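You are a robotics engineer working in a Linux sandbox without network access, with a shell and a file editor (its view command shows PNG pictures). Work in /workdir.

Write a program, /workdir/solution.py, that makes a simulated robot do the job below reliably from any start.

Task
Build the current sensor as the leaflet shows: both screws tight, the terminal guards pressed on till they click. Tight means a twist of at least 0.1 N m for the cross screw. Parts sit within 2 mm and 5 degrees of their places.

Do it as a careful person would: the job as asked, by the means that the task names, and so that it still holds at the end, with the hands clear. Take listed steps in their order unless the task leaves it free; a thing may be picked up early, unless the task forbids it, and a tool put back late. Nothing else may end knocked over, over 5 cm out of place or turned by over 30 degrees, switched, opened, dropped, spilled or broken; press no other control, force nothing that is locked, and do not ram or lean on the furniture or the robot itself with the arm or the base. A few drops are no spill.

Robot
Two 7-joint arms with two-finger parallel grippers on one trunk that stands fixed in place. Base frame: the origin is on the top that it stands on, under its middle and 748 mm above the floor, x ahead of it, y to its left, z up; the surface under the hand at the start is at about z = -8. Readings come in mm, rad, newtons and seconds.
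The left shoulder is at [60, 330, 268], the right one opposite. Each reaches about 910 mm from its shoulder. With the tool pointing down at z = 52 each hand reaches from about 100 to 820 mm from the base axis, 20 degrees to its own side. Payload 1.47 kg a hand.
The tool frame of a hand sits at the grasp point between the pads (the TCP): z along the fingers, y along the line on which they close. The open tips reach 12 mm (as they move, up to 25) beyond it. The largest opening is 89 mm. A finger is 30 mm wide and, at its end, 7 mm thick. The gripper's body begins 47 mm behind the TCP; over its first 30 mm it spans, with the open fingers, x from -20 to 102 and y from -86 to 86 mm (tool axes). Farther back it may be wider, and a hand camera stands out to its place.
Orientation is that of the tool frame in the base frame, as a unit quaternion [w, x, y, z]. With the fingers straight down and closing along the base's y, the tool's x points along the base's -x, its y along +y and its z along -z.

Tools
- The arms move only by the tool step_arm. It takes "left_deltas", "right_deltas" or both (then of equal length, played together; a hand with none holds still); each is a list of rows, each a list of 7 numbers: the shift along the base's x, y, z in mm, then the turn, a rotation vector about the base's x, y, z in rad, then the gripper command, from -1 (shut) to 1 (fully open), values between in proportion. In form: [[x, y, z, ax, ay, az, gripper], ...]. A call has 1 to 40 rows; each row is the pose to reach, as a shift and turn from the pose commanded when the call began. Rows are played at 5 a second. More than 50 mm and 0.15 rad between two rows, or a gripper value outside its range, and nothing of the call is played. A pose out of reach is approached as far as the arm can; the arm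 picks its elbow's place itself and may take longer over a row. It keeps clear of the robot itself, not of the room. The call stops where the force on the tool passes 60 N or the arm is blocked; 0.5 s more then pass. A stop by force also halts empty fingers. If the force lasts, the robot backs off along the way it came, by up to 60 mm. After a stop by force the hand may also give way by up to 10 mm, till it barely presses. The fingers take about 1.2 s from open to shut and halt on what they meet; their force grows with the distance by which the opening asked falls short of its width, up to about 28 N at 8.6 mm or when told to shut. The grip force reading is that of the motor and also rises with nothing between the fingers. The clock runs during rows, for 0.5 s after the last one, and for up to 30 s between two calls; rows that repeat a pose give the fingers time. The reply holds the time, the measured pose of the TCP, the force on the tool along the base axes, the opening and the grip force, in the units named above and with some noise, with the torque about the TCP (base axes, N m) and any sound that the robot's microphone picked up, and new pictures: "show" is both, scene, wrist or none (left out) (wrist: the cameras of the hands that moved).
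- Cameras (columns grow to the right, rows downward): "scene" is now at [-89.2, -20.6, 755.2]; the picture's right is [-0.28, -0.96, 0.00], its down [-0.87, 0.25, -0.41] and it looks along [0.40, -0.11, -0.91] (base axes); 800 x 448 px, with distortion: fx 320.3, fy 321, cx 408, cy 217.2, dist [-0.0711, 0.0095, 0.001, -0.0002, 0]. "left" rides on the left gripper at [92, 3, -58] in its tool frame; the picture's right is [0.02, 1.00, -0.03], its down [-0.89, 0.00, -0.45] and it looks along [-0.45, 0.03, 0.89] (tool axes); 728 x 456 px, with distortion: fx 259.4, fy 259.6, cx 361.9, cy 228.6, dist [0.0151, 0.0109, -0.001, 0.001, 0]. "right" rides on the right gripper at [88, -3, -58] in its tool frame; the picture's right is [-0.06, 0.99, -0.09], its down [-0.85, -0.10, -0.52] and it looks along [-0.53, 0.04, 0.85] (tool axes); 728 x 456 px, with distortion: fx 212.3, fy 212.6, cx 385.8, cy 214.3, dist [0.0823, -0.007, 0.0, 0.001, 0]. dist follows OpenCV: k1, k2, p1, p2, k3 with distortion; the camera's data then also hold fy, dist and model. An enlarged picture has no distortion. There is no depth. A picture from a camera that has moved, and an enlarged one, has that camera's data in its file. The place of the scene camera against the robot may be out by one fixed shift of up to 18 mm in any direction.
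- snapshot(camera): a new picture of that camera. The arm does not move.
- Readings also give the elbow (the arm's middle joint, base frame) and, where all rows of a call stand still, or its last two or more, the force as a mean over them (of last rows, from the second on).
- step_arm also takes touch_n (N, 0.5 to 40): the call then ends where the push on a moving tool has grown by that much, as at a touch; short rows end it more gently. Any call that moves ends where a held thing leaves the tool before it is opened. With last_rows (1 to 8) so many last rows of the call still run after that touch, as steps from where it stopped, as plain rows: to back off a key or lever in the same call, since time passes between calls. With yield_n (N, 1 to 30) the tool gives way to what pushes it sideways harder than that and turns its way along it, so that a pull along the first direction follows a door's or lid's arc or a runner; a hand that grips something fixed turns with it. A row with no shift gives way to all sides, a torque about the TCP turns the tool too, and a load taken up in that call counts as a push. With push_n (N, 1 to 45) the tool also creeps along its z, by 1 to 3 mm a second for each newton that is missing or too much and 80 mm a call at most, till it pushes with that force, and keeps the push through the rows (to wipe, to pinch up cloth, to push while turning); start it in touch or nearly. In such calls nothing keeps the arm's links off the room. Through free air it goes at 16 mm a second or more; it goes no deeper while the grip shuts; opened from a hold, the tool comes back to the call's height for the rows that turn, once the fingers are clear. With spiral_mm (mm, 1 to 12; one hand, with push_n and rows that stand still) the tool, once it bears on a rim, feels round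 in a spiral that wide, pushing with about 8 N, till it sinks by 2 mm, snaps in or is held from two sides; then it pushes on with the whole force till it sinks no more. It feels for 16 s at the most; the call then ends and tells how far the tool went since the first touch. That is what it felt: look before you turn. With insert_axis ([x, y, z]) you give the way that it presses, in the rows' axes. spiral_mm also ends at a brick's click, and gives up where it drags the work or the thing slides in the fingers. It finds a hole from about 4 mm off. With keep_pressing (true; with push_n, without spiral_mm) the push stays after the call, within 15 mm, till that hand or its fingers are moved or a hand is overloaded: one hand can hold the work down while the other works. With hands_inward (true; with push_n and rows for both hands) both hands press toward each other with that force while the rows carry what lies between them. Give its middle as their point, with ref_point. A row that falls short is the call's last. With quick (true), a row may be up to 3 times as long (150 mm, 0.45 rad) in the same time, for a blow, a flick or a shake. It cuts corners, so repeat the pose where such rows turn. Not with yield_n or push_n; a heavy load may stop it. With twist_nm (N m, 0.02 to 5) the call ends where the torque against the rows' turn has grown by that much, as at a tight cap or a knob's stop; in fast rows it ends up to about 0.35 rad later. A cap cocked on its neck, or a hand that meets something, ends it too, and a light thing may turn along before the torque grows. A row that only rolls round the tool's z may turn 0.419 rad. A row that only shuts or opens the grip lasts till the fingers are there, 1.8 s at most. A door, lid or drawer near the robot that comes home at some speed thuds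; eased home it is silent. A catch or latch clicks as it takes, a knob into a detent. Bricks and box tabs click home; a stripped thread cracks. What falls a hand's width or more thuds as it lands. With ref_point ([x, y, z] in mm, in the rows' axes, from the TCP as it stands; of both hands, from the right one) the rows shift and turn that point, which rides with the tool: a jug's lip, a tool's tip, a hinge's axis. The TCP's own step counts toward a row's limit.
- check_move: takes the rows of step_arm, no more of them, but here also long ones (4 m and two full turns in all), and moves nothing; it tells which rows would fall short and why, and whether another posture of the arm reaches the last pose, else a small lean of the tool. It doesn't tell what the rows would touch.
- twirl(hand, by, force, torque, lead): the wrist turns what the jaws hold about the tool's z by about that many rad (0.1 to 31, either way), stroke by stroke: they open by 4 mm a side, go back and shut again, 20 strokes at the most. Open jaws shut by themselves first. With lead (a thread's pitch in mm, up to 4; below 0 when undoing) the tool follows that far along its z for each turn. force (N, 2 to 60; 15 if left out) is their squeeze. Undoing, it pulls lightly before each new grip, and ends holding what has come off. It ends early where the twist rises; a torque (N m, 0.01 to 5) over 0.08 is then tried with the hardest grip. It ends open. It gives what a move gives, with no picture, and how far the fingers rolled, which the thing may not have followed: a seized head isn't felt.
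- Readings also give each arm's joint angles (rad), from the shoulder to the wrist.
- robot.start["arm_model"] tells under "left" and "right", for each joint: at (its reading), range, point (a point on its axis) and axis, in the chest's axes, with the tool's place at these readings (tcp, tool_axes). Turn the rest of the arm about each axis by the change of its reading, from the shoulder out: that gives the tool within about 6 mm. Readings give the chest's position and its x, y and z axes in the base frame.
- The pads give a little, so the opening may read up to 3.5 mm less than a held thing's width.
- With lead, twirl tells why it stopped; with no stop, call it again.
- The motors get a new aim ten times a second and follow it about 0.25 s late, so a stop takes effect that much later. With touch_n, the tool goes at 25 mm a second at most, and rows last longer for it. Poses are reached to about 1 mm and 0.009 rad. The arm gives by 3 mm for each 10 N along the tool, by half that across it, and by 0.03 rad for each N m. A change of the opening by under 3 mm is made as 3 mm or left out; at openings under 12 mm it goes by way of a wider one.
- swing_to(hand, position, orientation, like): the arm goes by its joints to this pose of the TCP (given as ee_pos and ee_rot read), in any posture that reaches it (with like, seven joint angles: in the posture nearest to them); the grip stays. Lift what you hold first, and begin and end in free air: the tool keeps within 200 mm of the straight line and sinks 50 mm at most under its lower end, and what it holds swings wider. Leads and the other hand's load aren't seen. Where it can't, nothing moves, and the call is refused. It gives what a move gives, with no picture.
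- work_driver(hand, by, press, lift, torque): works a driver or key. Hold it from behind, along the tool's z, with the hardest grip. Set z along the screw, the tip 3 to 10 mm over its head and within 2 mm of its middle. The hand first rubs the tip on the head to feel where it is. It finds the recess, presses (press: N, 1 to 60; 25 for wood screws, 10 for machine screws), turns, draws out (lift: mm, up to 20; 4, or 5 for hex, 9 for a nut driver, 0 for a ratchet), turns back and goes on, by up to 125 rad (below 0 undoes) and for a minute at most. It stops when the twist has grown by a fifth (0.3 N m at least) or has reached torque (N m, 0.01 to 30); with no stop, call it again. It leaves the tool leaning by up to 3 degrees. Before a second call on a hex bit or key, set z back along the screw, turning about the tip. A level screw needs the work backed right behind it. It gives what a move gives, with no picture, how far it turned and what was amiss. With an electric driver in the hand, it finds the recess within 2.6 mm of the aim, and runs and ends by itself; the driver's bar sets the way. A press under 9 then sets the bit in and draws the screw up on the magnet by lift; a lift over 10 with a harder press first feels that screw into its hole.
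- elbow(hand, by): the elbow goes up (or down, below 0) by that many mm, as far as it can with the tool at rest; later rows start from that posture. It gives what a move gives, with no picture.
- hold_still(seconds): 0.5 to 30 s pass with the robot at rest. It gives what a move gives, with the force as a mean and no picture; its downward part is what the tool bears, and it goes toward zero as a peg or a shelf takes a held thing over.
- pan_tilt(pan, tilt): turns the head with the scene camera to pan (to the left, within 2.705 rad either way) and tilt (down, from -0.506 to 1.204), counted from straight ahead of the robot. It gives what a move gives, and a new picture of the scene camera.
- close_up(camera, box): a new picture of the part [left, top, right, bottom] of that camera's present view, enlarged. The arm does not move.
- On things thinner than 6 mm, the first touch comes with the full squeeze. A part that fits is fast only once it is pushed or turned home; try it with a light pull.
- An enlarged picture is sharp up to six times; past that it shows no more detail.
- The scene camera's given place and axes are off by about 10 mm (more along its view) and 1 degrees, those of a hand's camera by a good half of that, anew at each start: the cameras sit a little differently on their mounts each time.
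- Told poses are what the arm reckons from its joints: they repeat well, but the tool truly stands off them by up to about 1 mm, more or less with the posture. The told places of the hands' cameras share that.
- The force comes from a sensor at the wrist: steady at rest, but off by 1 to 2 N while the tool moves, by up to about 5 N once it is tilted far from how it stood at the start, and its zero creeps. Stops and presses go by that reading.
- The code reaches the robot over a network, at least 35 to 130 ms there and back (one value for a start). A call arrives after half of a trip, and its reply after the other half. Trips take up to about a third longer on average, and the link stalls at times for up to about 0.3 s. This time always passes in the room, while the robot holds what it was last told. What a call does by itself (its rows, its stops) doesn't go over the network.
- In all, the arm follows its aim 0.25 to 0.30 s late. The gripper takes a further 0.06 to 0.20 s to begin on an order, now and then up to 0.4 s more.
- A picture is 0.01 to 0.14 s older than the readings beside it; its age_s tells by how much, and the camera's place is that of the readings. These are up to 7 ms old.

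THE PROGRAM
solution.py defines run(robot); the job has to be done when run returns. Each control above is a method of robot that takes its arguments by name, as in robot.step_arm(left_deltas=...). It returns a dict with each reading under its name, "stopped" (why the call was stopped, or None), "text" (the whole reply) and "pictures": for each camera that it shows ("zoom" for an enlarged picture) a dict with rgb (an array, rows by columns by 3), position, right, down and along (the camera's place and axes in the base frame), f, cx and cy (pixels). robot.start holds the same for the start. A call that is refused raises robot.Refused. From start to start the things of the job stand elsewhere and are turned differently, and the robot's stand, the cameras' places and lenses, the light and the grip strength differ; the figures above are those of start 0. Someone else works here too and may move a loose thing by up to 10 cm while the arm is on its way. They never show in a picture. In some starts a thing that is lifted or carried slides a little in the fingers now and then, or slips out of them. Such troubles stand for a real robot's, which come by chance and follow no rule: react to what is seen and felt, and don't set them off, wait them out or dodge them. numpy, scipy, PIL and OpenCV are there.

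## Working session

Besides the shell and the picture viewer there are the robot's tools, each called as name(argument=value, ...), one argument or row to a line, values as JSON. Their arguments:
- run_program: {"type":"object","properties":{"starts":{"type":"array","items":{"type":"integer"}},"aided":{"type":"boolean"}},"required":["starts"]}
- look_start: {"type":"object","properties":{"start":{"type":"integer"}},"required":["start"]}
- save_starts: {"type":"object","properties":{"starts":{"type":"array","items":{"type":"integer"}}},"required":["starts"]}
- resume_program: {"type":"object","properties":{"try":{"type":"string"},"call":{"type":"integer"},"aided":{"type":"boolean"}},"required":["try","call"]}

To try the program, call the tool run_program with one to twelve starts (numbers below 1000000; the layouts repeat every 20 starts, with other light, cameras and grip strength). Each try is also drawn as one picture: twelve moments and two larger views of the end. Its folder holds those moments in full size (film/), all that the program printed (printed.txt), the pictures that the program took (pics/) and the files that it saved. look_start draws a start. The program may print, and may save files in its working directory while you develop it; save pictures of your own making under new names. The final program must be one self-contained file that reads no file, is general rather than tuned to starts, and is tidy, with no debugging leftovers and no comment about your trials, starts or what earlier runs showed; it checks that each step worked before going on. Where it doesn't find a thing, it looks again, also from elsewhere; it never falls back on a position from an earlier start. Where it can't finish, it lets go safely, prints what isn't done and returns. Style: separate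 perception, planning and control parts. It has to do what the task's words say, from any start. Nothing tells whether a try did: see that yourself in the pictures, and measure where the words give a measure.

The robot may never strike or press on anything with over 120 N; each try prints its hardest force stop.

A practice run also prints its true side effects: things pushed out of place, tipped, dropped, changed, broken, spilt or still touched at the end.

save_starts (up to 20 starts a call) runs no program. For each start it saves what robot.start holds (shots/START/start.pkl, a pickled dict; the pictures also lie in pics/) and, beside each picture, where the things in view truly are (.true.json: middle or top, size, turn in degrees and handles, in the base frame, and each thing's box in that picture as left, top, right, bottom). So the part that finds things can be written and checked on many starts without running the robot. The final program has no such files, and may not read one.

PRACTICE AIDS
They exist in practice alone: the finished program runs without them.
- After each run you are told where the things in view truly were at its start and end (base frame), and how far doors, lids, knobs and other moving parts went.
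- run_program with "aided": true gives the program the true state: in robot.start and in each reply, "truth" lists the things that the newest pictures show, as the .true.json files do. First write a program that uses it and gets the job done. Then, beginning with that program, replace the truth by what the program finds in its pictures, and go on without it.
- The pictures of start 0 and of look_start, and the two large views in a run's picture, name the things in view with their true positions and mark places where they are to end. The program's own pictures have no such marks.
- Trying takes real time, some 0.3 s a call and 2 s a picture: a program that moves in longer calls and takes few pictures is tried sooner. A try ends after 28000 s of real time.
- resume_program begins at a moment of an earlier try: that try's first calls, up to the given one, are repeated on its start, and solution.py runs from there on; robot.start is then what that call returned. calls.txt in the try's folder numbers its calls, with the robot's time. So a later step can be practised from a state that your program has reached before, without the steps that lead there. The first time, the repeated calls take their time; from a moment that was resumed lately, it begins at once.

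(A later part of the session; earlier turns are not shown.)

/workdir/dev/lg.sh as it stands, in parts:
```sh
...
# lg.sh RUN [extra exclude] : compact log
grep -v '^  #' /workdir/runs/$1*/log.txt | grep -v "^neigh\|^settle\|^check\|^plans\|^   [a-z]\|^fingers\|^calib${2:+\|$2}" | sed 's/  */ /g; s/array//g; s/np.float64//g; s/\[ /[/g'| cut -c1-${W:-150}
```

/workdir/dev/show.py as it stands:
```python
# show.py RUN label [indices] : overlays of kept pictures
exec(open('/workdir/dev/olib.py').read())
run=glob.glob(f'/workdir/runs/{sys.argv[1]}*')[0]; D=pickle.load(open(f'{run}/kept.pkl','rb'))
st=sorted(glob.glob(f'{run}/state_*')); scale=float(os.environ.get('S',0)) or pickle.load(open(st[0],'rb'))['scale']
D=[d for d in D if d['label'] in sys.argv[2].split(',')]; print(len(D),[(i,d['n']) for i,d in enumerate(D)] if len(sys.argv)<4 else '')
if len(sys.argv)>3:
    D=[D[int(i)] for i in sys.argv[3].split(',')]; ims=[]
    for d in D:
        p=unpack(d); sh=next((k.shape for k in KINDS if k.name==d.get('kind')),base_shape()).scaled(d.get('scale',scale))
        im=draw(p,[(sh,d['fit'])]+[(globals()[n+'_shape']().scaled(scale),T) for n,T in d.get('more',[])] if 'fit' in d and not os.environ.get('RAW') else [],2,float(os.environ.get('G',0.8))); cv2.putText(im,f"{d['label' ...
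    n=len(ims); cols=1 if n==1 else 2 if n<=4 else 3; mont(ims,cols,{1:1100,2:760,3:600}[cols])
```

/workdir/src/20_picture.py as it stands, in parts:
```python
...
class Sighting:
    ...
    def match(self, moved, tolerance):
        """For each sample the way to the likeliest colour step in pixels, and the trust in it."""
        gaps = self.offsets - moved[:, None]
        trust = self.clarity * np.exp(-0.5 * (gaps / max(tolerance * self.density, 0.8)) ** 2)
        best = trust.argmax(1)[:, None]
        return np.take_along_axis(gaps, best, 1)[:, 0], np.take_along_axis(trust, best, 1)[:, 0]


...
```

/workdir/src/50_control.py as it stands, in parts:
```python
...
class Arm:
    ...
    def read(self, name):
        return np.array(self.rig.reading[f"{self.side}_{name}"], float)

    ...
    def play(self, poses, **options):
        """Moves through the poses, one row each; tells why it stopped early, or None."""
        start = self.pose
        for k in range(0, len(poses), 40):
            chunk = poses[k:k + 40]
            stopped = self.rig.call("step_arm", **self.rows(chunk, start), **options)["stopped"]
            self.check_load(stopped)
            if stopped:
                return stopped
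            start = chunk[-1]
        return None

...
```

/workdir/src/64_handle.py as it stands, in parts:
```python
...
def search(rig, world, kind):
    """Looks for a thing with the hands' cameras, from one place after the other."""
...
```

run_program(
  starts=[100,101,102,103,104,105,106,107],
  aided=true,
)

```text
start 100: the program ran to its end; ended at 1133 s after 1280 calls; force stops 0; side effects: none; picture: runs/028_start100/film.png
truly, at the start (base frame, mm): steel core middle [196.0, -176.0, 4.0], turned 89.0 degrees; copper bar middle [203.0, 149.0, 6.0], turned -62.0 degrees; sensing block middle [27.0, -190.0, -1.0], turned 158.0 degrees; steel core middle [83.0, 221.0, 4.0], turned -103.0 degrees; copper bar middle [232.0, 139.0, 6.0], turned -59.0 degrees; sensing block middle [422.0, -70.0, -1.0], turned 7.0 degrees; steel core middle [194.0, 40.0, 4.0], turned -109.0 degrees; copper bar middle [275.0, 82.0, 6.0], turned -62.0 degrees; sensing block middle [78.0, 42.0, -1.0], turned 22.0 degrees; long circuit board middle [419.0, -259.0, 12.0], turned 5.0 degrees; sensor hood middle [252.0, -440.0, 3.0], turned -79.0 degrees; cross screw middle [348.0, -320.0, -4.0], turned 178.0 degrees; terminal guard middle [227.0, -255.0, -1.0], turned 35.0 degrees; terminal guard middle [135.0, -184.0, -1.0], turned -64.0 degrees; leaflet middle [605.0, -14.0, 126.0], turned -52.0 degrees; cross screwdriver middle [451.0, -31.0, 7.0], turned -52.0 degrees
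truly, at the end (base frame, mm): copper bar middle [310.0, -56.0, 15.0], turned -52.0 degrees; copper bar middle [363.0, -124.0, 15.0], turned -52.0 degrees; copper bar middle [336.0, -90.0, 15.0], turned -52.0 degrees; long circuit board middle [335.0, -90.0, 41.0], turned -53.0 degrees; sensor hood middle [336.0, -89.0, 29.0], turned -52.0 degrees; cross screw middle [379.0, -150.0, 43.0], turned 143.0 degrees; terminal guard middle [227.0, -255.0, -1.0], turned 35.0 degrees; cross screw middle [292.0, -34.0, 42.0], turned -18.0 degrees; terminal guard middle [135.0, -184.0, -1.0], turned -64.0 degrees; current sensor base middle [336.0, -90.0, 19.0], turned -52.0 degrees
Gave up because no screw is to be seen. Not done: screw 2, tightening the screws, putting the screwdriver back, terminal guard 1, terminal guard 2, centring the sensor in the fixture.

start 101: the program ran to its end; ended at 997 s after 1312 calls; force stops 0; side effects: none; picture: runs/028_start101/film.png
truly, at the start (base frame, mm): steel core middle [255.0, -200.0, 9.0], turned -18.0 degrees; copper bar middle [309.0, 196.0, -1.0], turned -106.0 degrees; sensing block middle [300.0, 267.0, 4.0], turned 15.0 degrees; steel core middle [138.0, 239.0, 9.0], turned -112.0 degrees; copper bar middle [418.0, 136.0, 11.0], turned -76.0 degrees; sensing block middle [183.0, -6.0, 4.0], turned 21.0 degrees; steel core middle [261.0, 76.0, 9.0], turned 94.0 degrees; copper bar middle [344.0, 84.0, 6.0], turned -82.0 degrees; sensing block middle [511.0, 211.0, 4.0], turned -127.0 degrees; long circuit board middle [197.0, -366.0, 7.0], turned 99.0 degrees; sensor hood middle [435.0, -381.0, 8.0], turned -114.0 degrees; cross screw middle [263.0, -127.0, 1.0], turned -139.0 degrees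; terminal guard middle [87.0, -180.0, 4.0], turned 97.0 degrees; cross screw middle [368.0, 49.0, 1.0], turned 171.0 degrees; terminal guard middle [270.0, -357.0, 4.0], turned -106.0 degrees; leaflet middle [658.0, -46.0, 133.0], turned -88.0 degrees
truly, at the end (base frame, mm): copper bar middle [352.0, -53.0, 20.0], turned -87.0 degrees; copper bar middle [356.0, -141.0, 20.0], turned 93.0 degrees; copper bar middle [354.0, -96.0, 20.0], turned -87.0 degrees; long circuit board middle [354.0, -96.0, 46.0], turned -87.0 degrees; sensor hood middle [354.0, -96.0, 35.0], turned -87.0 degrees; cross screw middle [263.0, -127.0, 1.0], turned -139.0 degrees; terminal guard middle [87.0, -180.0, 4.0], turned 97.0 degrees; cross screw middle [350.0, -23.0, 48.0], turned -40.0 degrees; terminal guard middle [270.0, -357.0, 4.0], turned -106.0 degrees; heat sink middle [584.0, 459.0, 11.0], turned -88.0 degrees; current sensor base middle [354.0, -96.0, 24.0], turned -87.0 degrees; parts bin middle [618.0, 458.0, 32.0], turned -90.0 degrees; capacitor middle [619.0, 286.0, 20.0], turned -91.0 degrees
Gave up because no screw is to be seen. Not done: screw 2, tightening the screws, putting the screwdriver back, terminal guard 1, terminal guard 2, centring the sensor in the fixture.

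start 102: the program ran to its end; ended at 1025 s after 1105 calls; force stops 0; side effects: none; picture: runs/028_start102/film.png
truly, at the start (base frame, mm): copper bar middle [443.0, 450.0, -5.0], turned -94.0 degrees; sensing block middle [340.0, 495.0, 0.0], turned 25.0 degrees; steel core middle [125.0, 232.0, 4.0], turned 132.0 degrees; copper bar middle [397.0, 378.0, 7.0], turned -83.0 degrees; sensing block middle [268.0, 313.0, 0.0], turned -120.0 degrees; steel core middle [298.0, 394.0, 4.0], turned -28.0 degrees; copper bar middle [354.0, 304.0, 0.0], turned -99.0 degrees; sensing block middle [221.0, 216.0, 0.0], turned 36.0 degrees; long circuit board middle [169.0, -113.0, 2.0], turned -25.0 degrees; sensor hood middle [382.0, -135.0, 3.0], turned -83.0 degrees; cross screw middle [224.0, 262.0, -3.0], turned 19.0 degrees; terminal guard middle [191.0, -84.0, -1.0], turned -17.0 degrees; cross screw middle [486.0, 225.0, -3.0], turned -51.0 degrees; terminal guard middle [116.0, 154.0, -1.0], turned -79.0 degrees; leaflet middle [627.0, 61.0, 131.0], turned -91.0 degrees; current sensor base middle [326.0, 141.0, 19.0], turned -92.0 degrees
truly, at the end (base frame, mm): steel core middle [324.0, 97.0, 18.0], turned -93.0 degrees; copper bar middle [327.0, 139.0, 15.0], turned -93.0 degrees; sensing block middle [340.0, 495.0, 0.0], turned 25.0 degrees; steel core middle [326.0, 139.0, 18.0], turned -93.0 degrees; copper bar middle [340.0, -300.0, -5.0], turned 43.0 degrees; sensing block middle [268.0, 313.0, 0.0], turned -120.0 degrees; steel core middle [328.0, 181.0, 18.0], turned -93.0 degrees; copper bar middle [354.0, 304.0, 0.0], turned -99.0 degrees; sensing block middle [221.0, 216.0, 0.0], turned 36.0 degrees; long circuit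 board middle [169.0, -113.0, 2.0], turned -25.0 degrees; sensor hood middle [382.0, -135.0, 3.0], turned -83.0 degrees; cross screw middle [224.0, 262.0, -3.0], turned 19.0 degrees; terminal guard middle [191.0, -84.0, -1.0], turned -17.0 degrees; terminal guard middle [116.0, 154.0, -1.0], turned -79.0 degrees; capacitor middle [564.0, 457.0, 15.0], turned -90.0 degrees; capacitor middle [566.0, 499.0, 15.0], turned -94.0 degrees
Gave up because the bar has slipped out of the fingers. Not done: bar 2, bar 3, sensing block 1, sensing block 2, sensing block 3, board 1, hood 1, screw 1, screw 2, tightening the screws, putting the screwdriver back, terminal guard 1, terminal guard 2, centring the sensor in the fixture.

start 103: the program ran to its end; ended at 818 s after 991 calls; force stops 0; side effects: none; picture: runs/028_start103/film.png
truly, at the start (base frame, mm): steel core middle [224.0, 324.0, 3.0], turned -85.0 degrees; copper bar middle [477.0, 418.0, -6.0], turned -99.0 degrees; sensing block middle [280.0, 466.0, -1.0], turned -70.0 degrees; steel core middle [310.0, 366.0, 3.0], turned -64.0 degrees; copper bar middle [420.0, 331.0, 6.0], turned -107.0 degrees; sensing block middle [377.0, 446.0, -1.0], turned -67.0 degrees; steel core middle [164.0, -93.0, 3.0], turned -24.0 degrees; copper bar middle [409.0, 281.0, 6.0], turned -92.0 degrees; sensing block middle [257.0, 29.0, -1.0], turned -2.0 degrees; long circuit board middle [329.0, -91.0, 10.0], turned -61.0 degrees; sensor hood middle [453.0, -253.0, 3.0], turned 72.0 degrees; terminal guard middle [103.0, -188.0, -1.0], turned 142.0 degrees; cross screw middle [139.0, 209.0, -4.0], turned 42.0 degrees; terminal guard middle [147.0, 59.0, -1.0], turned -62.0 degrees; cross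 screwdriver middle [449.0, 20.0, 6.0], turned -109.0 degrees; leaflet middle [626.0, 89.0, 131.0], turned -92.0 degrees
truly, at the end (base frame, mm): steel core middle [350.0, 69.0, 17.0], turned 91.0 degrees; copper bar middle [349.0, 111.0, 14.0], turned 91.0 degrees; sensing block middle [350.0, 69.0, 23.0], turned -89.0 degrees; steel core middle [348.0, 153.0, 17.0], turned -89.0 degrees; copper bar middle [348.0, 153.0, 14.0], turned -89.0 degrees; sensing block middle [348.0, 152.0, 23.0], turned -89.0 degrees; steel core middle [349.0, 111.0, 17.0], turned -89.0 degrees; copper bar middle [350.0, 69.0, 14.0], turned -89.0 degrees; sensing block middle [349.0, 110.0, 23.0], turned -89.0 degrees; long circuit board middle [349.0, 111.0, 40.0], turned -89.0 degrees; sensor hood middle [349.0, 110.0, 29.0], turned -89.0 degrees; cross screw middle [320.0, 280.0, -4.0], turned 133.0 degrees; terminal guard middle [103.0, -188.0, -1.0], turned 142.0 degrees; cross screw middle [139.0, 209.0, -4.0], turned 42.0 degrees; terminal guard middle [147.0, 59.0, -1.0], turned -62.0 degrees; capacitor middle [608.0, 445.0, 14.0], turned -101.0 degrees
Gave up because the screw does not go in. Not done: screw 1, screw 2, tightening the screws, putting the screwdriver back, terminal guard 1, terminal guard 2, centring the sensor in the fixture.

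start 104: the program ran to its end; ended at 1274 s after 1111 calls; force stops 0; side effects: none; picture: runs/028_start104/film.png
truly, at the start (base frame, mm): steel core middle [246.0, -89.0, 5.0], turned -21.0 degrees; copper bar middle [520.0, 245.0, -5.0], turned -98.0 degrees; sensing block middle [143.0, -114.0, 0.0], turned 162.0 degrees; steel core middle [278.0, 60.0, 5.0], turned -30.0 degrees; copper bar middle [347.0, 208.0, -5.0], turned -115.0 degrees; sensing block middle [404.0, 316.0, 0.0], turned -165.0 degrees; steel core middle [192.0, -102.0, 5.0], turned 32.0 degrees; copper bar middle [425.0, 124.0, 7.0], turned -75.0 degrees; sensing block middle [461.0, 61.0, 0.0], turned -81.0 degrees; long circuit board middle [23.0, -161.0, 3.0], turned 107.0 degrees; sensor hood middle [499.0, -375.0, 5.0], turned -98.0 degrees; cross screw middle [272.0, -198.0, -3.0], turned -156.0 degrees; terminal guard middle [150.0, -263.0, 0.0], turned -79.0 degrees; cross screw middle [318.0, 96.0, -3.0], turned -20.0 degrees; terminal guard middle [366.0, -182.0, 0.0], turned -12.0 degrees; current sensor base middle [362.0, -51.0, 21.0], turned -96.0 degrees
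truly, at the end (base frame, mm): copper bar middle [357.0, -95.0, 16.0], turned 84.0 degrees; copper bar middle [367.0, -8.0, 16.0], turned -96.0 degrees; copper bar middle [362.0, -51.0, 16.0], turned -96.0 degrees; long circuit board middle [362.0, -52.0, 43.0], turned -96.0 degrees; sensor hood middle [363.0, -51.0, 31.0], turned -96.0 degrees; cross screw middle [354.0, -124.0, 38.0], turned 26.0 degrees; terminal guard middle [150.0, -263.0, 0.0], turned -79.0 degrees; cross screw middle [370.0, 21.0, 43.0], turned 144.0 degrees; terminal guard middle [366.0, -182.0, 0.0], turned -12.0 degrees
Gave up because the screwdriver did not come between the fingers. Not done: tightening the screws, putting the screwdriver back, terminal guard 1, terminal guard 2, centring the sensor in the fixture.

start 105: the program ran to its end; ended at 853 s after 1065 calls; force stops 0; side effects: none; picture: runs/028_start105/film.png
truly, at the start (base frame, mm): steel core middle [256.0, 194.0, 6.0], turned -11.0 degrees; copper bar middle [420.0, 322.0, -4.0], turned -86.0 degrees; sensing block middle [204.0, 252.0, 2.0], turned -116.0 degrees; steel core middle [216.0, 47.0, 6.0], turned 77.0 degrees; copper bar middle [404.0, 238.0, 8.0], turned -82.0 degrees; sensing block middle [189.0, 119.0, 2.0], turned 143.0 degrees; steel core middle [403.0, 139.0, 6.0], turned -71.0 degrees; copper bar middle [370.0, 187.0, 8.0], turned -91.0 degrees; sensing block middle [141.0, -18.0, 2.0], turned -17.0 degrees; long circuit board middle [72.0, -199.0, 4.0], turned 99.0 degrees; sensor hood middle [479.0, -203.0, 6.0], turned 89.0 degrees; cross screw middle [263.0, 121.0, -1.0], turned -134.0 degrees; terminal guard middle [168.0, -177.0, 1.0], turned 112.0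 degrees; cross screw middle [309.0, 137.0, -1.0], turned -110.0 degrees; terminal guard middle [249.0, -299.0, 1.0], turned -16.0 degrees; current sensor base middle [348.0, 1.0, 22.0], turned -84.0 degrees
truly, at the end (base frame, mm): copper bar middle [344.0, 44.0, 17.0], turned -83.0 degrees; copper bar middle [354.0, -44.0, 17.0], turned 96.0 degrees; copper bar middle [349.0, 0.0, 17.0], turned -84.0 degrees; long circuit board middle [349.0, 0.0, 44.0], turned -84.0 degrees; sensor hood middle [350.0, 0.0, 32.0], turned -84.0 degrees; cross screw middle [357.0, -73.0, 44.0], turned 115.0 degrees; terminal guard middle [168.0, -177.0, 1.0], turned 112.0 degrees; cross screw middle [341.0, 73.0, 44.0], turned 159.0 degrees; terminal guard middle [340.0, -379.0, 1.0], turned -1.0 degrees; capacitor middle [597.0, 407.0, 17.0], turned -95.0 degrees; capacitor middle [593.0, 361.0, 17.0], turned -92.0 degrees; heat sink middle [581.0, 539.0, 9.0], turned -80.0 degrees; capacitor middle [641.0, 407.0, 17.0], turned -92.0 degrees
Gave up because no screwdriver is to be seen. Not done: tightening the screws, putting the screwdriver back, terminal guard 1, terminal guard 2, centring the sensor in the fixture.

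start 106: the program ran to its end; ended at 436 s after 595 calls; force stops 0; side effects: none; picture: runs/028_start106/film.png
truly, at the start (base frame, mm): steel core middle [237.0, 307.0, 8.0], turned -156.0 degrees; copper bar middle [288.0, 406.0, -2.0], turned -123.0 degrees; sensing block middle [434.0, 545.0, 3.0], turned 150.0 degrees; steel core middle [277.0, 196.0, 8.0], turned -108.0 degrees; copper bar middle [473.0, 445.0, 6.0], turned -95.0 degrees; sensing block middle [229.0, 66.0, 3.0], turned -94.0 degrees; steel core middle [172.0, 195.0, 8.0], turned -93.0 degrees; copper bar middle [409.0, 394.0, 10.0], turned -101.0 degrees; sensing block middle [276.0, 512.0, 3.0], turned 139.0 degrees; long circuit board middle [308.0, -123.0, 6.0], turned 132.0 degrees; sensor hood middle [531.0, -106.0, 7.0], turned -165.0 degrees; terminal guard middle [111.0, 113.0, 3.0], turned 16.0 degrees; terminal guard middle [117.0, -80.0, 3.0], turned 152.0 degrees; capacitor middle [571.0, 500.0, 18.0], turned -104.0 degrees; capacitor middle [583.0, 541.0, 18.0], turned -107.0 degrees; capacitor middle [614.0, 489.0, 18.0], turned -105.0 degrees
truly, at the end (base frame, mm): 
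Gave up because the core lies where no hand gets at it. Not done: core 3, bar 1, bar 2, bar 3, sensing block 1, sensing block 2, sensing block 3, board 1, hood 1, screw 1, screw 2, tightening the screws, putting the screwdriver back, terminal guard 1, terminal guard 2, centring the sensor in the fixture.

start 107: the program ran to its end; ended at 1144 s after 1198 calls; force stops 0; side effects: none; picture: runs/028_start107/film.png
truly, at the start (base frame, mm): steel core middle [218.0, 159.0, 9.0], turned -135.0 degrees; copper bar middle [371.0, 374.0, 0.0], turned -59.0 degrees; sensing block middle [255.0, 359.0, 5.0], turned -176.0 degrees; steel core middle [466.0, 177.0, 9.0], turned 130.0 degrees; copper bar middle [344.0, 284.0, 7.0], turned -106.0 degrees; sensing block middle [103.0, 36.0, 5.0], turned -134.0 degrees; steel core middle [158.0, 196.0, 9.0], turned -9.0 degrees; copper bar middle [371.0, 225.0, 11.0], turned -104.0 degrees; sensing block middle [217.0, -18.0, 5.0], turned 67.0 degrees; long circuit board middle [242.0, -266.0, 8.0], turned 75.0 degrees; sensor hood middle [473.0, -171.0, 9.0], turned 97.0 degrees; cross screw middle [273.0, -113.0, 2.0], turned -144.0 degrees; terminal guard middle [171.0, -59.0, 5.0], turned -60.0 degrees; cross screw middle [158.0, 57.0, 2.0], turned 138.0 degrees; terminal guard middle [376.0, -124.0, 5.0], turned 117.0 degrees; leaflet middle [641.0, 44.0, 136.0], turned -93.0 degrees
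truly, at the end (base frame, mm): steel core middle [336.0, 95.0, 23.0], turned -90.0 degrees; copper bar middle [336.0, 95.0, 20.0], turned -90.0 degrees; sensing block middle [336.0, 95.0, 29.0], turned -90.0 degrees; steel core middle [336.0, 52.0, 23.0], turned 90.0 degrees; copper bar middle [336.0, 52.0, 20.0], turned 90.0 degrees; copper bar middle [336.0, 8.0, 20.0], turned -90.0 degrees; sensing block middle [336.0, 52.0, 29.0], turned 90.0 degrees; long circuit board middle [336.0, 52.0, 47.0], turned -90.0 degrees; sensor hood middle [336.0, 51.0, 35.0], turned -90.0 degrees; terminal guard middle [171.0, -59.0, 5.0], turned -60.0 degrees; cross screw middle [380.0, 179.0, 2.0], turned -128.0 degrees; terminal guard middle [376.0, -124.0, 5.0], turned 117.0 degrees; capacitor middle [575.0, 400.0, 20.0], turned -87.0 degrees; capacitor middle [578.0, 354.0, 20.0], turned -84.0 degrees; capacitor middle [618.0, 406.0, 20.0], turned -84.0 degrees; capacitor middle [622.0, 359.0, 20.0], turned -85.0 degrees
Gave up because the screw lies where no hand gets at it. Not done: screw 2, tightening the screws, putting the screwdriver back, terminal guard 1, terminal guard 2, centring the sensor in the fixture.
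```

```bash
cd /workdir; cat > dev/tr.sh <<'E'
#!/bin/bash
# tr.sh RUN : troubles per start
for d in /workdir/runs/$1*; do echo "== $(basename $d) $(grep '^END' $d/log.txt | cut -c1-60)"; grep '^TROUBLE\|Error' $d/log.txt | sed "s/TROUBLE //; s/'//g; s/fit_part, //; s/, /,/g; s/the //g" | cut -c1-${W:-150} | awk '{k=$0; sub(/ call .*/,"",k); n=$NF; if(k==p){printf " %s",n}else{printf "%s  %s", (NR>1?"\n":""), $0}; p=k} END{if(NR)print ""}'; done
E
chmod +x dev/tr.sh; dev/tr.sh 028
```

```text
== 028_start100 END real 1291 cpu 94 left ['screw 2', 'tightening the screws
  Trouble(left arm was stopped: stopped (left hand): arm was blocked; commanded pose is now measured one) [fetch,take,park,swing_above,swing] call 344
  Lost(sensing block has slipped out of fingers) [put_in,insert,travel,swing_above,swing,play,check_load] call 375
  Trouble(hood does not go in) [put_in,insert] call 700
  Trouble(left arm was stopped: stopped (left hand): arm was blocked (hand on something outside); commanded pose is now measured one) [run_down,come_ove
  Trouble(screw does not sit in its place) [run_down] call 867
  Lost(screw lies where no hand gets at it) [fetch,make_way] call 867
  Trouble(left arm was stopped: stopped (left hand): arm was blocked; commanded pose is now measured one) [fetch,locate,survey,park,swing_above,swing] c
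  Lost(screw is not where it seemed to be) [fetch,take,look_closely] call 897
  Lost(screw lies where no hand gets at it) [fetch,make_way] call 1023 1143
  Trouble(no screw is to be seen) [fetch,locate] call 1276
== 028_start101 END real 1344 cpu 154 left ['screw 2', 'tightening the screw
  Lost(core has been moved) [fetch,take] call 83
  Lost(screw did not come between fingers) [fetch,make_way,take,grasp] call 620 662
  Lost(screw has slipped out of fingers) [fetch,make_way,lay_down,travel,pass_through,play,check_load] call 704
  Lost(screw lies where no hand gets at it) [fetch,make_way] call 775 899
  Lost(screw is not where it seemed to be) [fetch,make_way,take,look_closely] call 926
  Trouble(no screw is to be seen) [fetch,locate] call 1048
  Lost(screw lies where no hand gets at it) [fetch,make_way] call 1070 1190
  Trouble(no screw is to be seen) [fetch,locate] call 1311
== 028_start102 END real 1217 cpu 93 left ['bar 2', 'bar 3', 'sensing block 
  Lost(core has slipped out of fingers) [put_in,insert,travel,pass_through,play,check_load] call 87
  Unreachable(left arm finds no way to [124. 232.  98.]) [fetch,take,travel] call 122 139 156
  Trouble(core has shifted in fingers) [put_in,insert,look] call 326
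  Lost(core lies where no hand gets at it) [fetch,make_way] call 332
  Trouble(core does not go in) [put_in,insert] call 502
  Lost(core has slipped out of fingers) [fetch,take,move,play,check_load] call 523
  Trouble(bar does not go in) [put_in,insert] call 707 788 862 936 1010 1082
  Lost(bar has slipped out of fingers) [fetch,take,move,play,check_load] call 1103
== 028_start103 END real 1016 cpu 61 left ['screw 1', 'screw 2', 'tightening
  Lost(screw is not where it seemed to be) [fetch,make_way,take,look_closely] call 605
  Trouble(screw does not go in) [put_in,insert] call 682 741 799 858 919 983
== 028_start104 END real 1458 cpu 87 left ['tightening the screws', 'putting
  Lost(core has slipped out of fingers) [fetch,take,move,play,check_load] call 89
  Trouble(tip of screwdriver is not to be seen at screw) [tighten_screws,drive,measure_tip] call 805
  Lost(screwdriver is not where it seemed to be) [tighten_screws,fetch_driver,fetch,take,look_closely] call 833
  Lost(screwdriver lies where no hand gets at it) [tighten_screws,fetch_driver,fetch,make_way] call 855
  Trouble(no screwdriver is to be seen) [tighten_screws,fetch_driver,fetch,locate] call 971
  Trouble(tip of screwdriver is not to be seen at screw) [tighten_screws,drive,measure_tip] call 1037
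  Lost(screwdriver did not come between fingers) [free_hands,hand_over,grasp] call 1053 1069 1085
== 028_start105 END real 1082 cpu 106 left ['tightening the screws', 'puttin
  Lost(bar has slipped out of fingers) [fetch,take,move,play,check_load] call 245
  Trouble(board has shifted in fingers) [put_in,insert,look] call 494
  Lost(screw lies where no hand gets at it) [fetch,make_way] call 632
  Lost(screwdriver is not where it seemed to be) [tighten_screws,fetch_driver,fetch,take,look_closely] call 706
  Lost(screwdriver lies where no hand gets at it) [tighten_screws,fetch_driver,fetch,make_way] call 746
  Lost(screwdriver is not where it seemed to be) [tighten_screws,fetch_driver,fetch,take,look_closely] call 771
  Trouble(no screwdriver is to be seen) [tighten_screws,fetch_driver,fetch,locate] call 894
  Lost(screwdriver is not where it seemed to be) [tighten_screws,fetch_driver,fetch,take,look_closely] call 917 941
  Trouble(no screwdriver is to be seen) [tighten_screws,fetch_driver,fetch,locate] call 1064
== 028_start106 END real 589 cpu 130 left ['core 3', 'bar 1', 'bar 2', 'bar 
  Lost(core has slipped out of fingers) [put_in,insert,travel,swing_above,swing,play,check_load] call 132
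  Lost(core lies where no hand gets at it) [fetch,make_way] call 189
  Trouble(no core is to be seen) [fetch,locate] call 309
  Lost(core lies where no hand gets at it) [fetch,make_way] call 327
  Trouble(no core is to be seen) [fetch,locate] call 443
  Lost(core lies where no hand gets at it) [fetch,make_way] call 461
  Trouble(no core is to be seen) [fetch,locate] call 577
  Lost(core lies where no hand gets at it) [fetch,make_way] call 595
== 028_start107 END real 1335 cpu 116 left ['screw 2', 'tightening the screw
  Lost(bar did not come between fingers) [fetch,take,grasp] call 213
  Lost(bar has slipped out of fingers) [fetch,make_way,take,move,play,check_load] call 332
  Trouble(bar does not go in) [put_in,insert] call 426 504
  Trouble(screw does not go in) [put_in,insert] call 859 930
  Lost(screw has slipped out of fingers) [put_in,insert,travel,pass_through,play,check_load] call 953
  Unreachable(right arm finds no way to [350. 115. 102.]) [put_in,insert,travel] call 1018
  Lost(screw did not come between fingers) [fetch,make_way,take,grasp] call 1090
  Unreachable(right arm finds no way to [427. 188.  79.]) [fetch,make_way,take,travel] call 1113
  Lost(screw did not come between fingers) [fetch,make_way,take,grasp] call 1129
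  Unreachable(right arm finds no way to [427. 188.  79.]) [fetch,make_way,take,travel] call 1152
  Lost(screw did not come between fingers) [fetch,make_way,take,grasp] call 1168
  Unreachable(right arm finds no way to [427. 188.  79.]) [fetch,make_way,take,travel] call 1191
  Lost(screw lies where no hand gets at it) [fetch,make_way] call 1196
```

```bash
cd /workdir && cat > dev/cl.py <<'E'
# cl.py RUN a b [exclude regex] : log between two calls
import re,sys,glob,os
L=open(glob.glob(f'/workdir/runs/{sys.argv[1]}*')[0]+'/log.txt').read().split('\n'); a,b=map(int,sys.argv[2:4]); n=0
for l in L:
    m=re.match(r'  #(\d+) ',l)
    if m: n=int(m[1])
    if a<=n<=b and not re.search('close_up|snapshot|every row is in|1x\[[ 0.-]{22,}[-\d. ]{4,6}\] ->'+('|'+sys.argv[4] if len(sys.argv)>4 else ''),l):
        l=re.sub(' +',' ',l).replace('[ ','[').replace(' ]',']').replace('. ',' ').replace('step_arm ','').replace('_deltas=',' ').replace('np.float64','').replace('array','')
        l=re.sub(r' M\[[^]]*\]','',l); l=re.sub(r' t\d+\.\d','',l); l=re.sub(r'stopped in row (\d+) \(\w+ hand\)',r'STOP\1',l).replace('-0 ','0 ')
        print(l[:int(os.environ.get('W',170))])
E
python3 dev/cl.py 028_start103 606 682 '^   [a-z]' 2>/dev/null | tail -52
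```

```text
 #629 left 2x[0 0 0 0 0 0 -0.55] -> [309.9, 409.9, 320.3] F[0.4, -1.1, 0.3] g18.2 
 #631 left 9x[-35 -47 -243 0 0.01 0.18 -0.55] -> [275.0, 362.4, 77.0] F[0.5, -1.1, 0.4] g18.2 
settle [(0.78, ([262.66, 360.46, 6.53]), ([74.32, 9.64])), (0.62, ([263.58, 360.68, 5.12]), ([75.63, 10.03]))]
look screw 0.78 [262.66 360.46 -1.69] [0.48 -0.06 1.49] 74
 #635 left 3x[-1 -1 -23 0.01 -0.03 -0.03 -0.55] -> [274.3, 362.0, 54.1] F[0.5, -1.0, 0.2] g18.2 
check 0.78 [0.25 0.13 0.06]
settle [(0.77, ([262.09, 360.39, 5.64]), ([73.69, 8.79])), (0.74, ([261.81, 360.36, 5.44]), ([75.63, 8.49]))]
 #638 left 1x[0 0 -21 -0.01 0.02 0 -0.55] touch_n=5.0 -> [273.6, 362.0, 33.6] F[0.3, -1.1, 0.0] g18.2 
 #639 left 1x[1 0 -10 0 0 0 -0.55] touch_n=5.0 -> [274.9, 361.8, 23.3] F[0.5, -1.3, 0.2] g18.2 
 #640 left 1x[0 0 -4 0 0 0 -0.55] touch_n=5.0 -> [274.9, 362.0, 19.3] F[0.5, -0.9, 0.1] g18.2 
 #641 left 1x[0 0 -2 0 0 0 -0.55] touch_n=5.0 -> [274.8, 362.2, 17.6] F[0.5, -0.9, 0.3] g18.2 
at grasp [-0.39 0.02 -0.1]
 #642 left 2x[0 0 0 0 0 0 -1.] -> [274.8, 362.2, 17.5] F[0.4, -0.9, 0.0] g9.9 
 #643 left 3x[0 0 30 0 0 0 -1.] -> [274.8, 361.7, 46.9] F[0.6, -1.0, 0.0] g9.9 
 #644 left 2x[0 0 50 0 0 0 -1.] -> [274.5, 361.9, 97.2] F[0.8, -0.9, 0.1] g9.9 
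 #645 swing_to hand=left position=[347.59 164.84 167.5] like=[1.44 0.55 -0.52 1.95 -0.47 1.82 2.58] -> [347.6, 164.3, 167.5] F[0.3, -0.6, 0.5] g9.9 [1.41 0.54 -0.49 1.95 
 #647 left 2x[0 1 -75 0 0 0 -1.] -> [347.3, 165.2, 91.6] F[0.3, -0.8, 0.7] g9.9 
held 0.92 [-0.03 0.36 -0.08] [0 0 -25.] at [-13.23 0.36 20.16]
base 0.59 [0.25 -0.96 -0.04] -1
 #651 left 1x[1 -2 -10 0 0.02 0 -1.] touch_n=5.0 -> [348.6, 163.9, 82.5] F[0.0, -0.9, 0.5] g9.9 
 #652 left 1x[-1 0 -8 0 0 0 -1.] touch_n=5.0 -> [347.7, 164.2, 74.7] F[0.1, -0.8, 0.6] g9.9 
held 0.96 [0.02 -0.17 0.01] [0 1 11.] at [-13.21 0.19 20.17]
base 0.96 [-0.19 0.06 0.15] 0
 #656 left 1x[0 0 -3 0 0 0 -1.] touch_n=3.0 -> [347.8, 164.5, 72.5] F[0.2, -1.0, 1.8] g9.9 STOP1: TOUCH
crept True [-0.06 -0.48 -9.42]
 #657 left 1x[0 0 4 0 0 0 -1.] -> [347.4, 163.1, 77.0] F[0.2, -0.9, 0.5] g9.9 
held 0.95 [-0.05 0.32 -0.1] [0 0 -23.] at [-13.25 0.51 20.07]
base 0.95 [0.18 -0.19 0.16] 0
 #661 left 1x[0 1 -5 0 0.02 -0.01 -1.] touch_n=3.0 -> [347.8, 164.7, 73.5] F[0.2, -1.0, 0.5] g9.9 STOP1: TOUCH
crept True [0.09 -0.77 -10.24]
 #662 left 1x[0 0 4 0 0 0 -1.] -> [347.9, 164.7, 77.0] F[0.3, -0.8, 0.5] g9.9 
held 0.96 [-0.01 -0.27 -0.03] [0 0 18.] at [-13.26 0.24 20.04]
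base 0.96 [-0.11 0.06 0.06] 0
 #666 left 1x[0 -1 -5 0 -0.02 0 -1.] touch_n=3.0 -> [347.6, 163.9, 72.7] F[0.4, -1.1, 1.4] g9.9 STOP1: TOUCH
crept True [0.22 0.12 -9.39]
 #667 left 1x[0 0 4 0 0 0 -1.] -> [347.8, 163.9, 76.8] F[0.1, -0.7, 0.5] g9.9 
held 0.97 [0 -0.44 -0.02] [0 0 26.] at [-13.26 -0.2 20.02]
base 0.96 [-0.33 -0.13 -0.06] 0
 #671 left 1x[0 1 -5 0 -0.03 0 -1.] touch_n=3.0 -> [347.7, 165.1, 72.5] F[0.2, -0.9, 1.3] g9.9 STOP1: TOUCH
crept True [-0.09 -1.18 -9.24]
 #672 left 1x[0 0 4 0 0 0 -1.] -> [347.5, 164.9, 76.9] F[0.1, -0.8, 0.7] g9.9 
held 0.96 [0.01 0.39 -0.] [0 0 -29.] at [-13.25 0.19 20.02]
base 0.95 [0.11 0.08 -0.03] 0
 #676 left 1x[1 -1 -5 0 0.02 0 -1.] touch_n=3.0 -> [348.9, 163.9, 72.5] F[0.4, -1.0, 1.2] g9.9 STOP1: TOUCH
crept True [-1.17 0.1 -9.29]
 #677 left 1x[0 0 4 0 0 0 -1.] -> [348.7, 164.0, 76.4] F[0.1, -0.8, 0.5] g9.9 
held 0.96 [0.05 -0.16 0.05] [0 1 10.] at [-13.19 0.02 20.07]
base 0.94 [0.06 -0.1 0.15] 0
 #681 left 1x[-2 0 -5 0 -0.01 0 -1.] touch_n=3.0 -> [346.5, 163.7, 72.3] F[0.2, -0.4, 1.5] g9.9 STOP1: TOUCH
crept True [1.31 0.15 -8.96]
 #682 left 1x[0 0 4 0 0 0 -1.] -> [346.5, 163.6, 76.6] F[0.2, -0.7, 0.3] g9.9 
TROUBLE Trouble('the screw does not go in') ['fit_part', 'put_in', 'insert'] call 682
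```

```bash
cd /workdir && python3 dev/cl.py 028_start101 545 710 '^  #|^settle|^neigh|^held|^base' | grep -v '^ [a-z]' | head -60; python3 dev/show.py 028_start101 look
```

```text
crept False [-0.47 -0.01 -0.36]
seated 0.76 [0.34 -0.27 0.55] [0 0.01 0.]
===== hood call 558 real 523
plans [('right', (1.4), ([436., -380., 9.]))]
look hood 0.97 [435.4 -379.81 -3.14] [-0.76 0.65 -0.42] 0
check 0.98 [-0.14 0.24 0.67]
at grasp [0.11 0.12 -0.54]
crept True [-0.62 -0.11 -16.16]
crept True [-0.59 -0.71 0.24]
seated 0.95 [0.51 0.39 0.29] [0 0 -0.]
===== screw call 603 real 569
plans [None, None]
make way screw [367.53 49.57 0.19] 1.8027779804464084
look screw 0.92 [368.79 47.49 1.99] [-0.76 1.15 0.84] 76
check 0.93 [0.28 -0.05 -0.12]
at grasp [0.41 -0.5 -0.87]
TROUBLE Lost('the screw did not come between the fingers') ['fit_part', 'fetch', 'make_way', 'take', 'grasp'] call 620
===== screw call 620 real 583
survey 
plans [None, None]
make way screw [364.54 49.33 1.01] 2.109766893848391
look screw 0.8 [368.74 44.31 3.78] [2.38 -1.67 1.81] 75
check 0.79 [-0.24 0.76 -0.05]
at grasp [0.29 -0.6 -1.07]
TROUBLE Lost('the screw did not come between the fingers') ['fit_part', 'fetch', 'make_way', 'take', 'grasp'] call 662
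===== screw call 662 real 636
survey 
plans [None, None]
make way screw [366.85 49.98 1.04] 3.47520358458678
look screw 0.77 [371.57 45.33 3.72] [2.69 -1.43 1.7] 75
check 0.64 [0.07 0.2 0.04]
at grasp [0.25 0.64 -1.16]
TROUBLE Lost('the screw has slipped out of the fingers') ['fit_part', 'fetch', 'make_way', 'lay_down', 'travel', 'pass_through', 'play', 'check_load'] call 704
===== screw call 704 real 685
19 [(0, 78), (1, 110), (2, 149), (3, 188), (4, 213), (5, 255), (6, 292), (7, 339), (8, 381), (9, 419), (10, 457), (11, 478), (12, 520), (13, 563), (14, 608), (15, 648), (16, 690), (17, 731), (18, 926)]/workdir/dev/cl.py:7: SyntaxWarning: invalid escape sequence '\['
  if a<=n<=b and not re.search('close_up|snapshot|every row is in|1x\[[ 0.-]{22,}[-\d. ]{4,6}\] ->'+('|'+sys.argv[4] if len(sys.argv)>4 else ''),l):
```

```bash
cd /workdir && sed -i "s/re.search('close_up/re.search(r'close_up/" dev/cl.py && python3 dev/show.py 028_start101 look 14,15,16,17 >/dev/null; python3 dev/cl.py 028_start101 608 620 '^settle' | cut -c1-150
```

```text
look screw 0.92 [368.79 47.49 1.99] [-0.76 1.15 0.84] 76
 #611 right 3x[5 -11 -23 0 -0.01 0.05 -0.53] -> [352.9, 69.4, 55.9] F[-0.2, -1.2, 0.6] g20.5 
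check 0.93 [0.28 -0.05 -0.12]
 #614 right 1x[5 -7 -17 0.01 0 0 -0.53] touch_n=5.0 -> [358.7, 62.7, 38.8] F[-0.3, -1.1, 0.5] g20.5 
 #615 right 1x[2 -4 -8 0 0 0 -0.53] touch_n=5.0 -> [360.8, 58.0, 30.6] F[-0.2, -1.2, 0.6] g20.5 
 #616 right 1x[1 -1 -3 0 0 0 -0.53] touch_n=5.0 -> [361.6, 58.2, 28.4] F[-0.4, -1.2, 0.5] g20.5 
 #617 right 1x[1 -2 -3 0 0 0 -0.53] touch_n=5.0 -> [362.0, 56.9, 26.3] F[-1.3, -0.5, 3.0] g20.5 
at grasp [0.41 -0.5 -0.87]
 #618 right 2x[0 0 0 0 0 0 -1.] -> [362.5, 58.2, 27.9] F[-0.6, 0.5, 5.3] g0.0 
 #619 right 2x[0 0 0 0 0 0 -0.53] -> [362.5, 58.1, 27.9] F[-0.2, -1.0, 0.4] g20.8 
 #620 right 2x[-11 15 35 0 0 0 -0.53] -> [351.2, 71.0, 60.4] F[-0.2, -1.1, 0.3] g20.8 
TROUBLE Lost('the screw did not come between the fingers') ['fit_part', 'fetch', 'make_way', 'take', 'grasp'] call 620
===== screw call 620 real 583
```

View /workdir/pics/m.png

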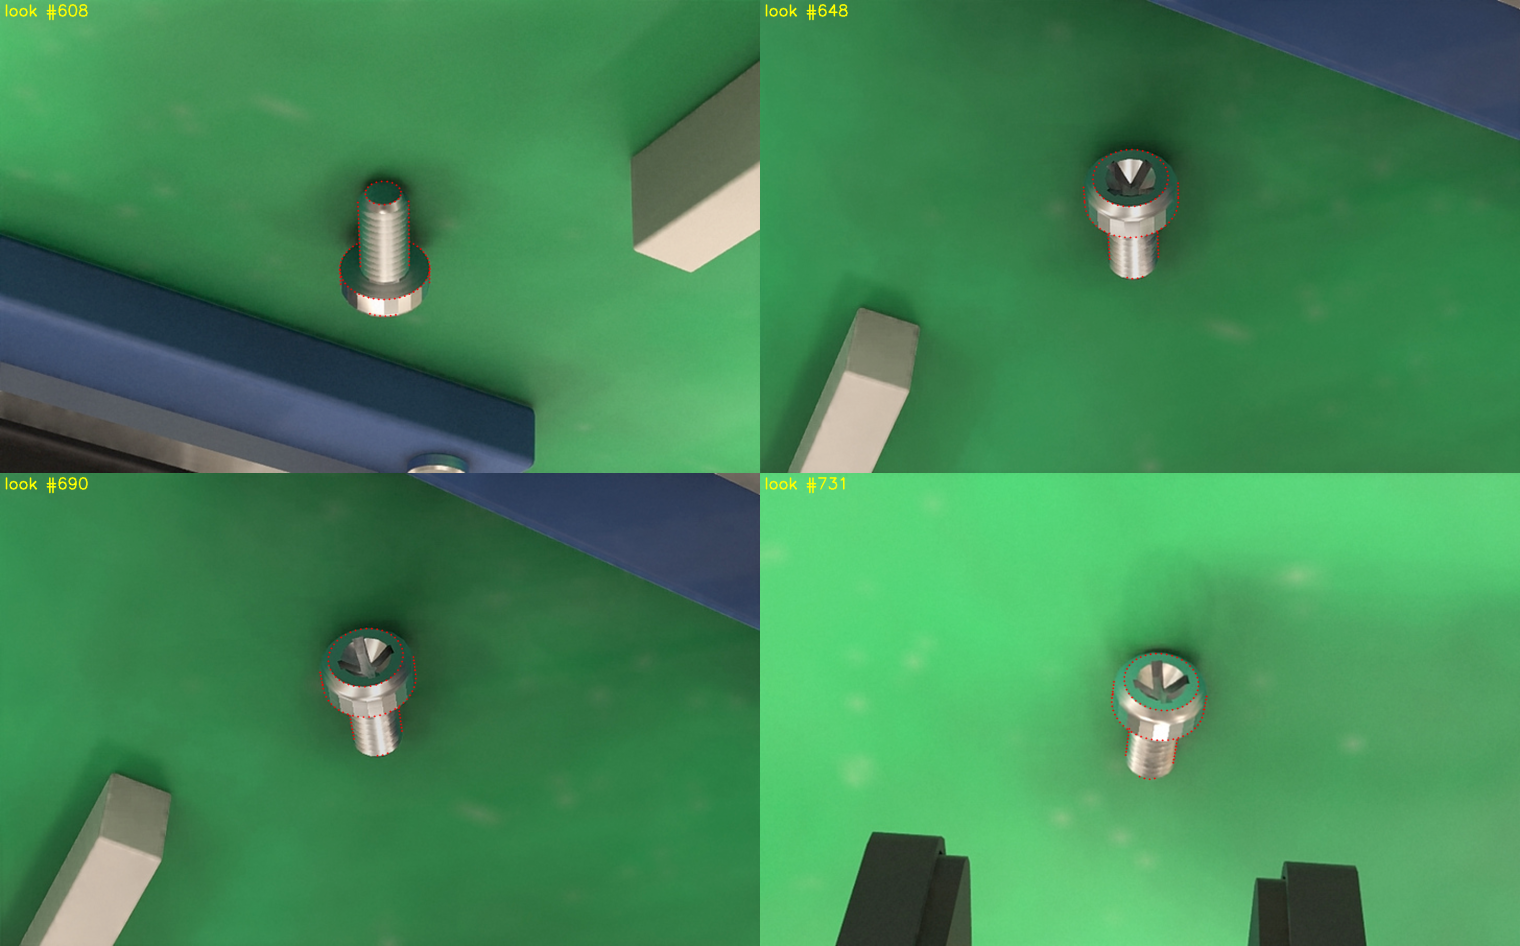

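```bash
cd /workdir && W=260 python3 dev/cl.py 028_start100 340 345 '^settle' ; W=260 python3 dev/cl.py 028_start100 372 375 '^settle'; grep -n 'hand on something' runs/028_start100/log.txt | cut -c1-20;  W=260 python3 dev/cl.py 028_start100 867 870
```

```text
base 0.78 [-0.02 -0.25 -0.03] -1
seated 0.93 [0.28 0.27 1.23] [0.03 -0.01 0.01]
===== sensing block call 342 real 316
plans [None, ('right', (3.8), ([27., -192., -1.])), None]
 #343 left 5x[0 0 125 0 0 0 -0.54] -> [310.1, 409.1, 620.5] F[-0.1, 0.1, 0.1] g20.8 
 #344 swing_to hand=left position=[231.11 300.01 768.33] like=[0.9 -0.7 0.23 1.33 -0.93 1.94 0.49] -> [302.8, 357.5, 692.1] F[0.1, 0.6, -0.4] g20.8 [0.99 -0.55 -0.15 1.17 -0.75 2.14 0.35] stops so far: 1 | stopped (left hand): the arm was blocked; the commande
TROUBLE Trouble('the left arm was stopped: stopped (left hand): the arm was blocked; the commanded pose is now the measured one') ['fit_part', 'fetch', 'take', 'park', 'swing_above', 'swing'] call 344
===== sensing block call 344 real 319
plans [None, ('right', (3.8), ([27., -192., -1.])), None]
 #345 swing_to hand=left position=[310 410 495.] like=[1.02 -0.8 -0.55 1.7 -0.45 2.12 0.37] -> [310.1, 409.6, 495.0] F[-0.1, 0.2, 0.2] g20.8 [0.94 -0.78 -0.53 1.71 -0.42 2.09 0.32] stops so far: 1
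 #372 right 7x[0 0 175 0 0 0 -1.] -> [28.3, -189.9, 227.0] F[0.5, 0.3, 0.0] g20.8 stops so far: 1
 #373 swing_to hand=right position=[295.51 12.32 403.12] like=[0.65 -0.34 -0.13 2.13 -2.24 -0.85 -1.04] REFUSED it found no way there; nothing moved
 #375 right 30x[267 202 176 0.61 -0.85 1.36 -1.] -> [54.9, -70.0, 276.5] F[0.4, 0.3, -0.4] g0.0 heard: thud | stops so far: 1 | STOP13: the held thing left the tool; the commanded pose is now the measured one heard=thud
TROUBLE Lost('the sensing block has slipped out of the fingers') ['fit_part', 'put_in', 'insert', 'travel', 'swing_above', 'swing', 'play', 'check_load'] call 375
===== sensing block call 375 real 342
1123:  #794 t803.2 s
1124:TROUBLE Trouble
seated 0.43 [-0.11 0.12 0.32] [0 -0.01 1.43]
TROUBLE Trouble('the screw does not sit in its place') ['fit_part', 'run_down'] call 867
===== screw call 867 real 840
plans [None]
make way screw [379.49 -146.25 43.31] None
make way None [334.21 -91.59 0.] None
make way None [335.39 -89.87 19.42] None
make way hood [335.39 -89.87 30.38] None
make way bar [362.02 -123.92 15.18] None
make way board [335.39 -89.87 40.47] None
make way sensing block [362.02 -123.92 24.] None
make way core [362.02 -123.92 18.03] None
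make way bar [335.39 -89.87 15.18] None
TROUBLE Lost('the screw lies where no hand gets at it') ['fit_part', 'fetch', 'make_way'] call 867
===== screw call 867 real 840
 #868 left 5x[0 0 125 0 0 0 -0.22] -> [310.3, 410.0, 620.6] F[-0.1, 0.4, 0.0] g35.2 hardest press of base, trunk or arm so far: 63 N | stops so far: 2
 #869 swing_to hand=left position=[312.52 362.82 867.4] like=[1.06 -0.47 -0.47 0.66 -0.2 1.7 0.38] -> [348.9, 355.6, 773.0] F[-0.1, -0.2, -0.1] g35.2 [1.05 -0.37 -0.61 0.7 -0.18 1.95 0.25] hardest press of base, trunk or arm so far: 63 N | stops so far: 3 | st
TROUBLE Trouble('the left arm was stopped: stopped (left hand): the arm was blocked; the commanded pose is now the measured one') ['fit_part', 'fetch', 'locate', 'survey', 'park', 'swing_above', 'swing'] call 869
===== screw call 869 real 842
 #870 swing_to hand=left position=[310 410 495.] like=[1.02 -0.8 -0.55 1.7 -0.45 2.12 0.37] -> [309.7, 410.6, 494.4] F[-0.3, 0.2, -0.1] g35.2 [0.94 -0.78 -0.53 1.71 -0.43 2.09 0.33] hardest press of base, trunk or arm so far: 63 N | stops so far: 3
```

```bash
cd /workdir && W=330 python3 dev/cl.py 028_start100 785 796 '^settle' | sed 's/stops so far: [0-9]//'; python3 dev/cl.py 028_start100 1 70 '^  #' | tail -22;  grep -n '^plans' runs/028_start100/log.txt | sed -n 7,9p | cut -c1-200
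```

```text
 #785 right 1x[1 -1 -3 -0.01 0.01 0.01 -1.] touch_n=3.0 -> [307.7, -40.7, 73.4] F[0.0, 0.5, -0.1] g10.2 
 #786 right 1x[0 0 -2 0 0 0 -1.] touch_n=3.0 -> [307.7, -40.8, 72.4] F[0.2, 0.3, -0.1] g10.2 
 #787 right 1x[0 0 -4 0 0 0 -1.] touch_n=3.0 -> [307.8, -40.4, 68.0] F[0.2, 0.1, -0.1] g10.2 
 #788 right 1x[0 0 -5 0 0 0 -1.] touch_n=3.0 -> [307.8, -40.5, 63.3] F[0.0, 0.3, 0.0] g10.2 
crept False [0.2 -0.11 1.4]
held 0.93 [-0.05 0.28 -0.09] [0 0 -17.] at [-12.34 0.11 20.09]
 #791 right 2x[0 0 0 0 0 0 -0.65] -> [307.7, -40.6, 63.2] F[-0.1, 0.2, -0.2] g15.4 
 #792 right 6x[0 0 60 0 0 0 -0.65] -> [307.4, -40.5, 122.8] F[0.1, 0.6, -0.4] g15.4 
 #793 left 5x[0 0 125 0 0 0 -0.22] -> [310.1, 409.5, 620.1] F[-0.3, 0.2, -0.1] g35.2 
 #794 swing_to hand=left position=[396.14 82.57 743.88] like=[1.02 -0.18 -0.29 0.95 -0.07 1.57 0.38] -> [414.5, 155.2, 717.5] F[0.3, 0.1, -0.2] g35.2 [1.11 -0.2 -0.47 0.93 -0.15 1.73 0.35] hardest press of base, trunk or arm so far: 63 N |  | stopped (left hand): the arm was blocked (hand on something outside); th
TROUBLE Trouble('the left arm was stopped: stopped (left hand): the arm was blocked (hand on something outside); the commanded pose is now the measured one') ['fit_part', 'run_down', 'come_over', 'park', 'swing_above', 'swing'] call 794
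===== screw call 794 real 770
plans [None]
make way screw [347.5 -319.61 -5.08] 1.3816310964608582
 #795 swing_to hand=left position=[310 410 495.] like=[1.02 -0.8 -0.55 1.7 -0.45 2.12 0.37] -> [310.1, 409.4, 494.8] F[-0.1, 0.0, -0.1] g35.2 [0.94 -0.78 -0.53 1.71 -0.42 2.09 0.32] hardest press of base, trunk or arm so far: 63 N | 
 #796 right 2x[0 0 0 0 0 0 -0.54] -> [307.5, -40.4, 122.5] F[0.1, 0.4, -0.2] g20.5 hardest press of base, trunk or arm so far: 63 N | 
fingers 0.7990149833373128 [0.17 -0.04 -0.37]
calibrated 0.6538748375221769 1.0173064073616696 [-2.47 -1.39 0.66] [-11.91 8.55 3.38] [334.18 -91.63 1.96] [-0.07 3.23] -51.790609476884754 [0.04 0.16 0.35]
fingers 0.8766717064632181 [-0.02 0.24 0.3]
calibrated 0.6962208643436536 1.016715089958753 [-0.12 3.38 1.41] [-1.32 1.82 4.54] [334.22 -91.51 2.29] [-2.03 4.91] -51.68630626618904 [-0.06 0.06 -0.43]
===== core call 52 real 65
swing by rows [1.02 -0.64 -0.36 1.72 -0.08 1.26 -0.11] [1.3 -0.71 -0.46 1.71 -0.29 1.3 0.04]
433:plans [('right', np.float64(2.0), array([233., 140.,   7.]))]
489:plans [None, ('right', np.float64(3.8), array([  27., -192.,   -1.])), None]
494:plans [None, ('right', np.float64(3.8), array([  27., -192.,   -1.])), None]
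```

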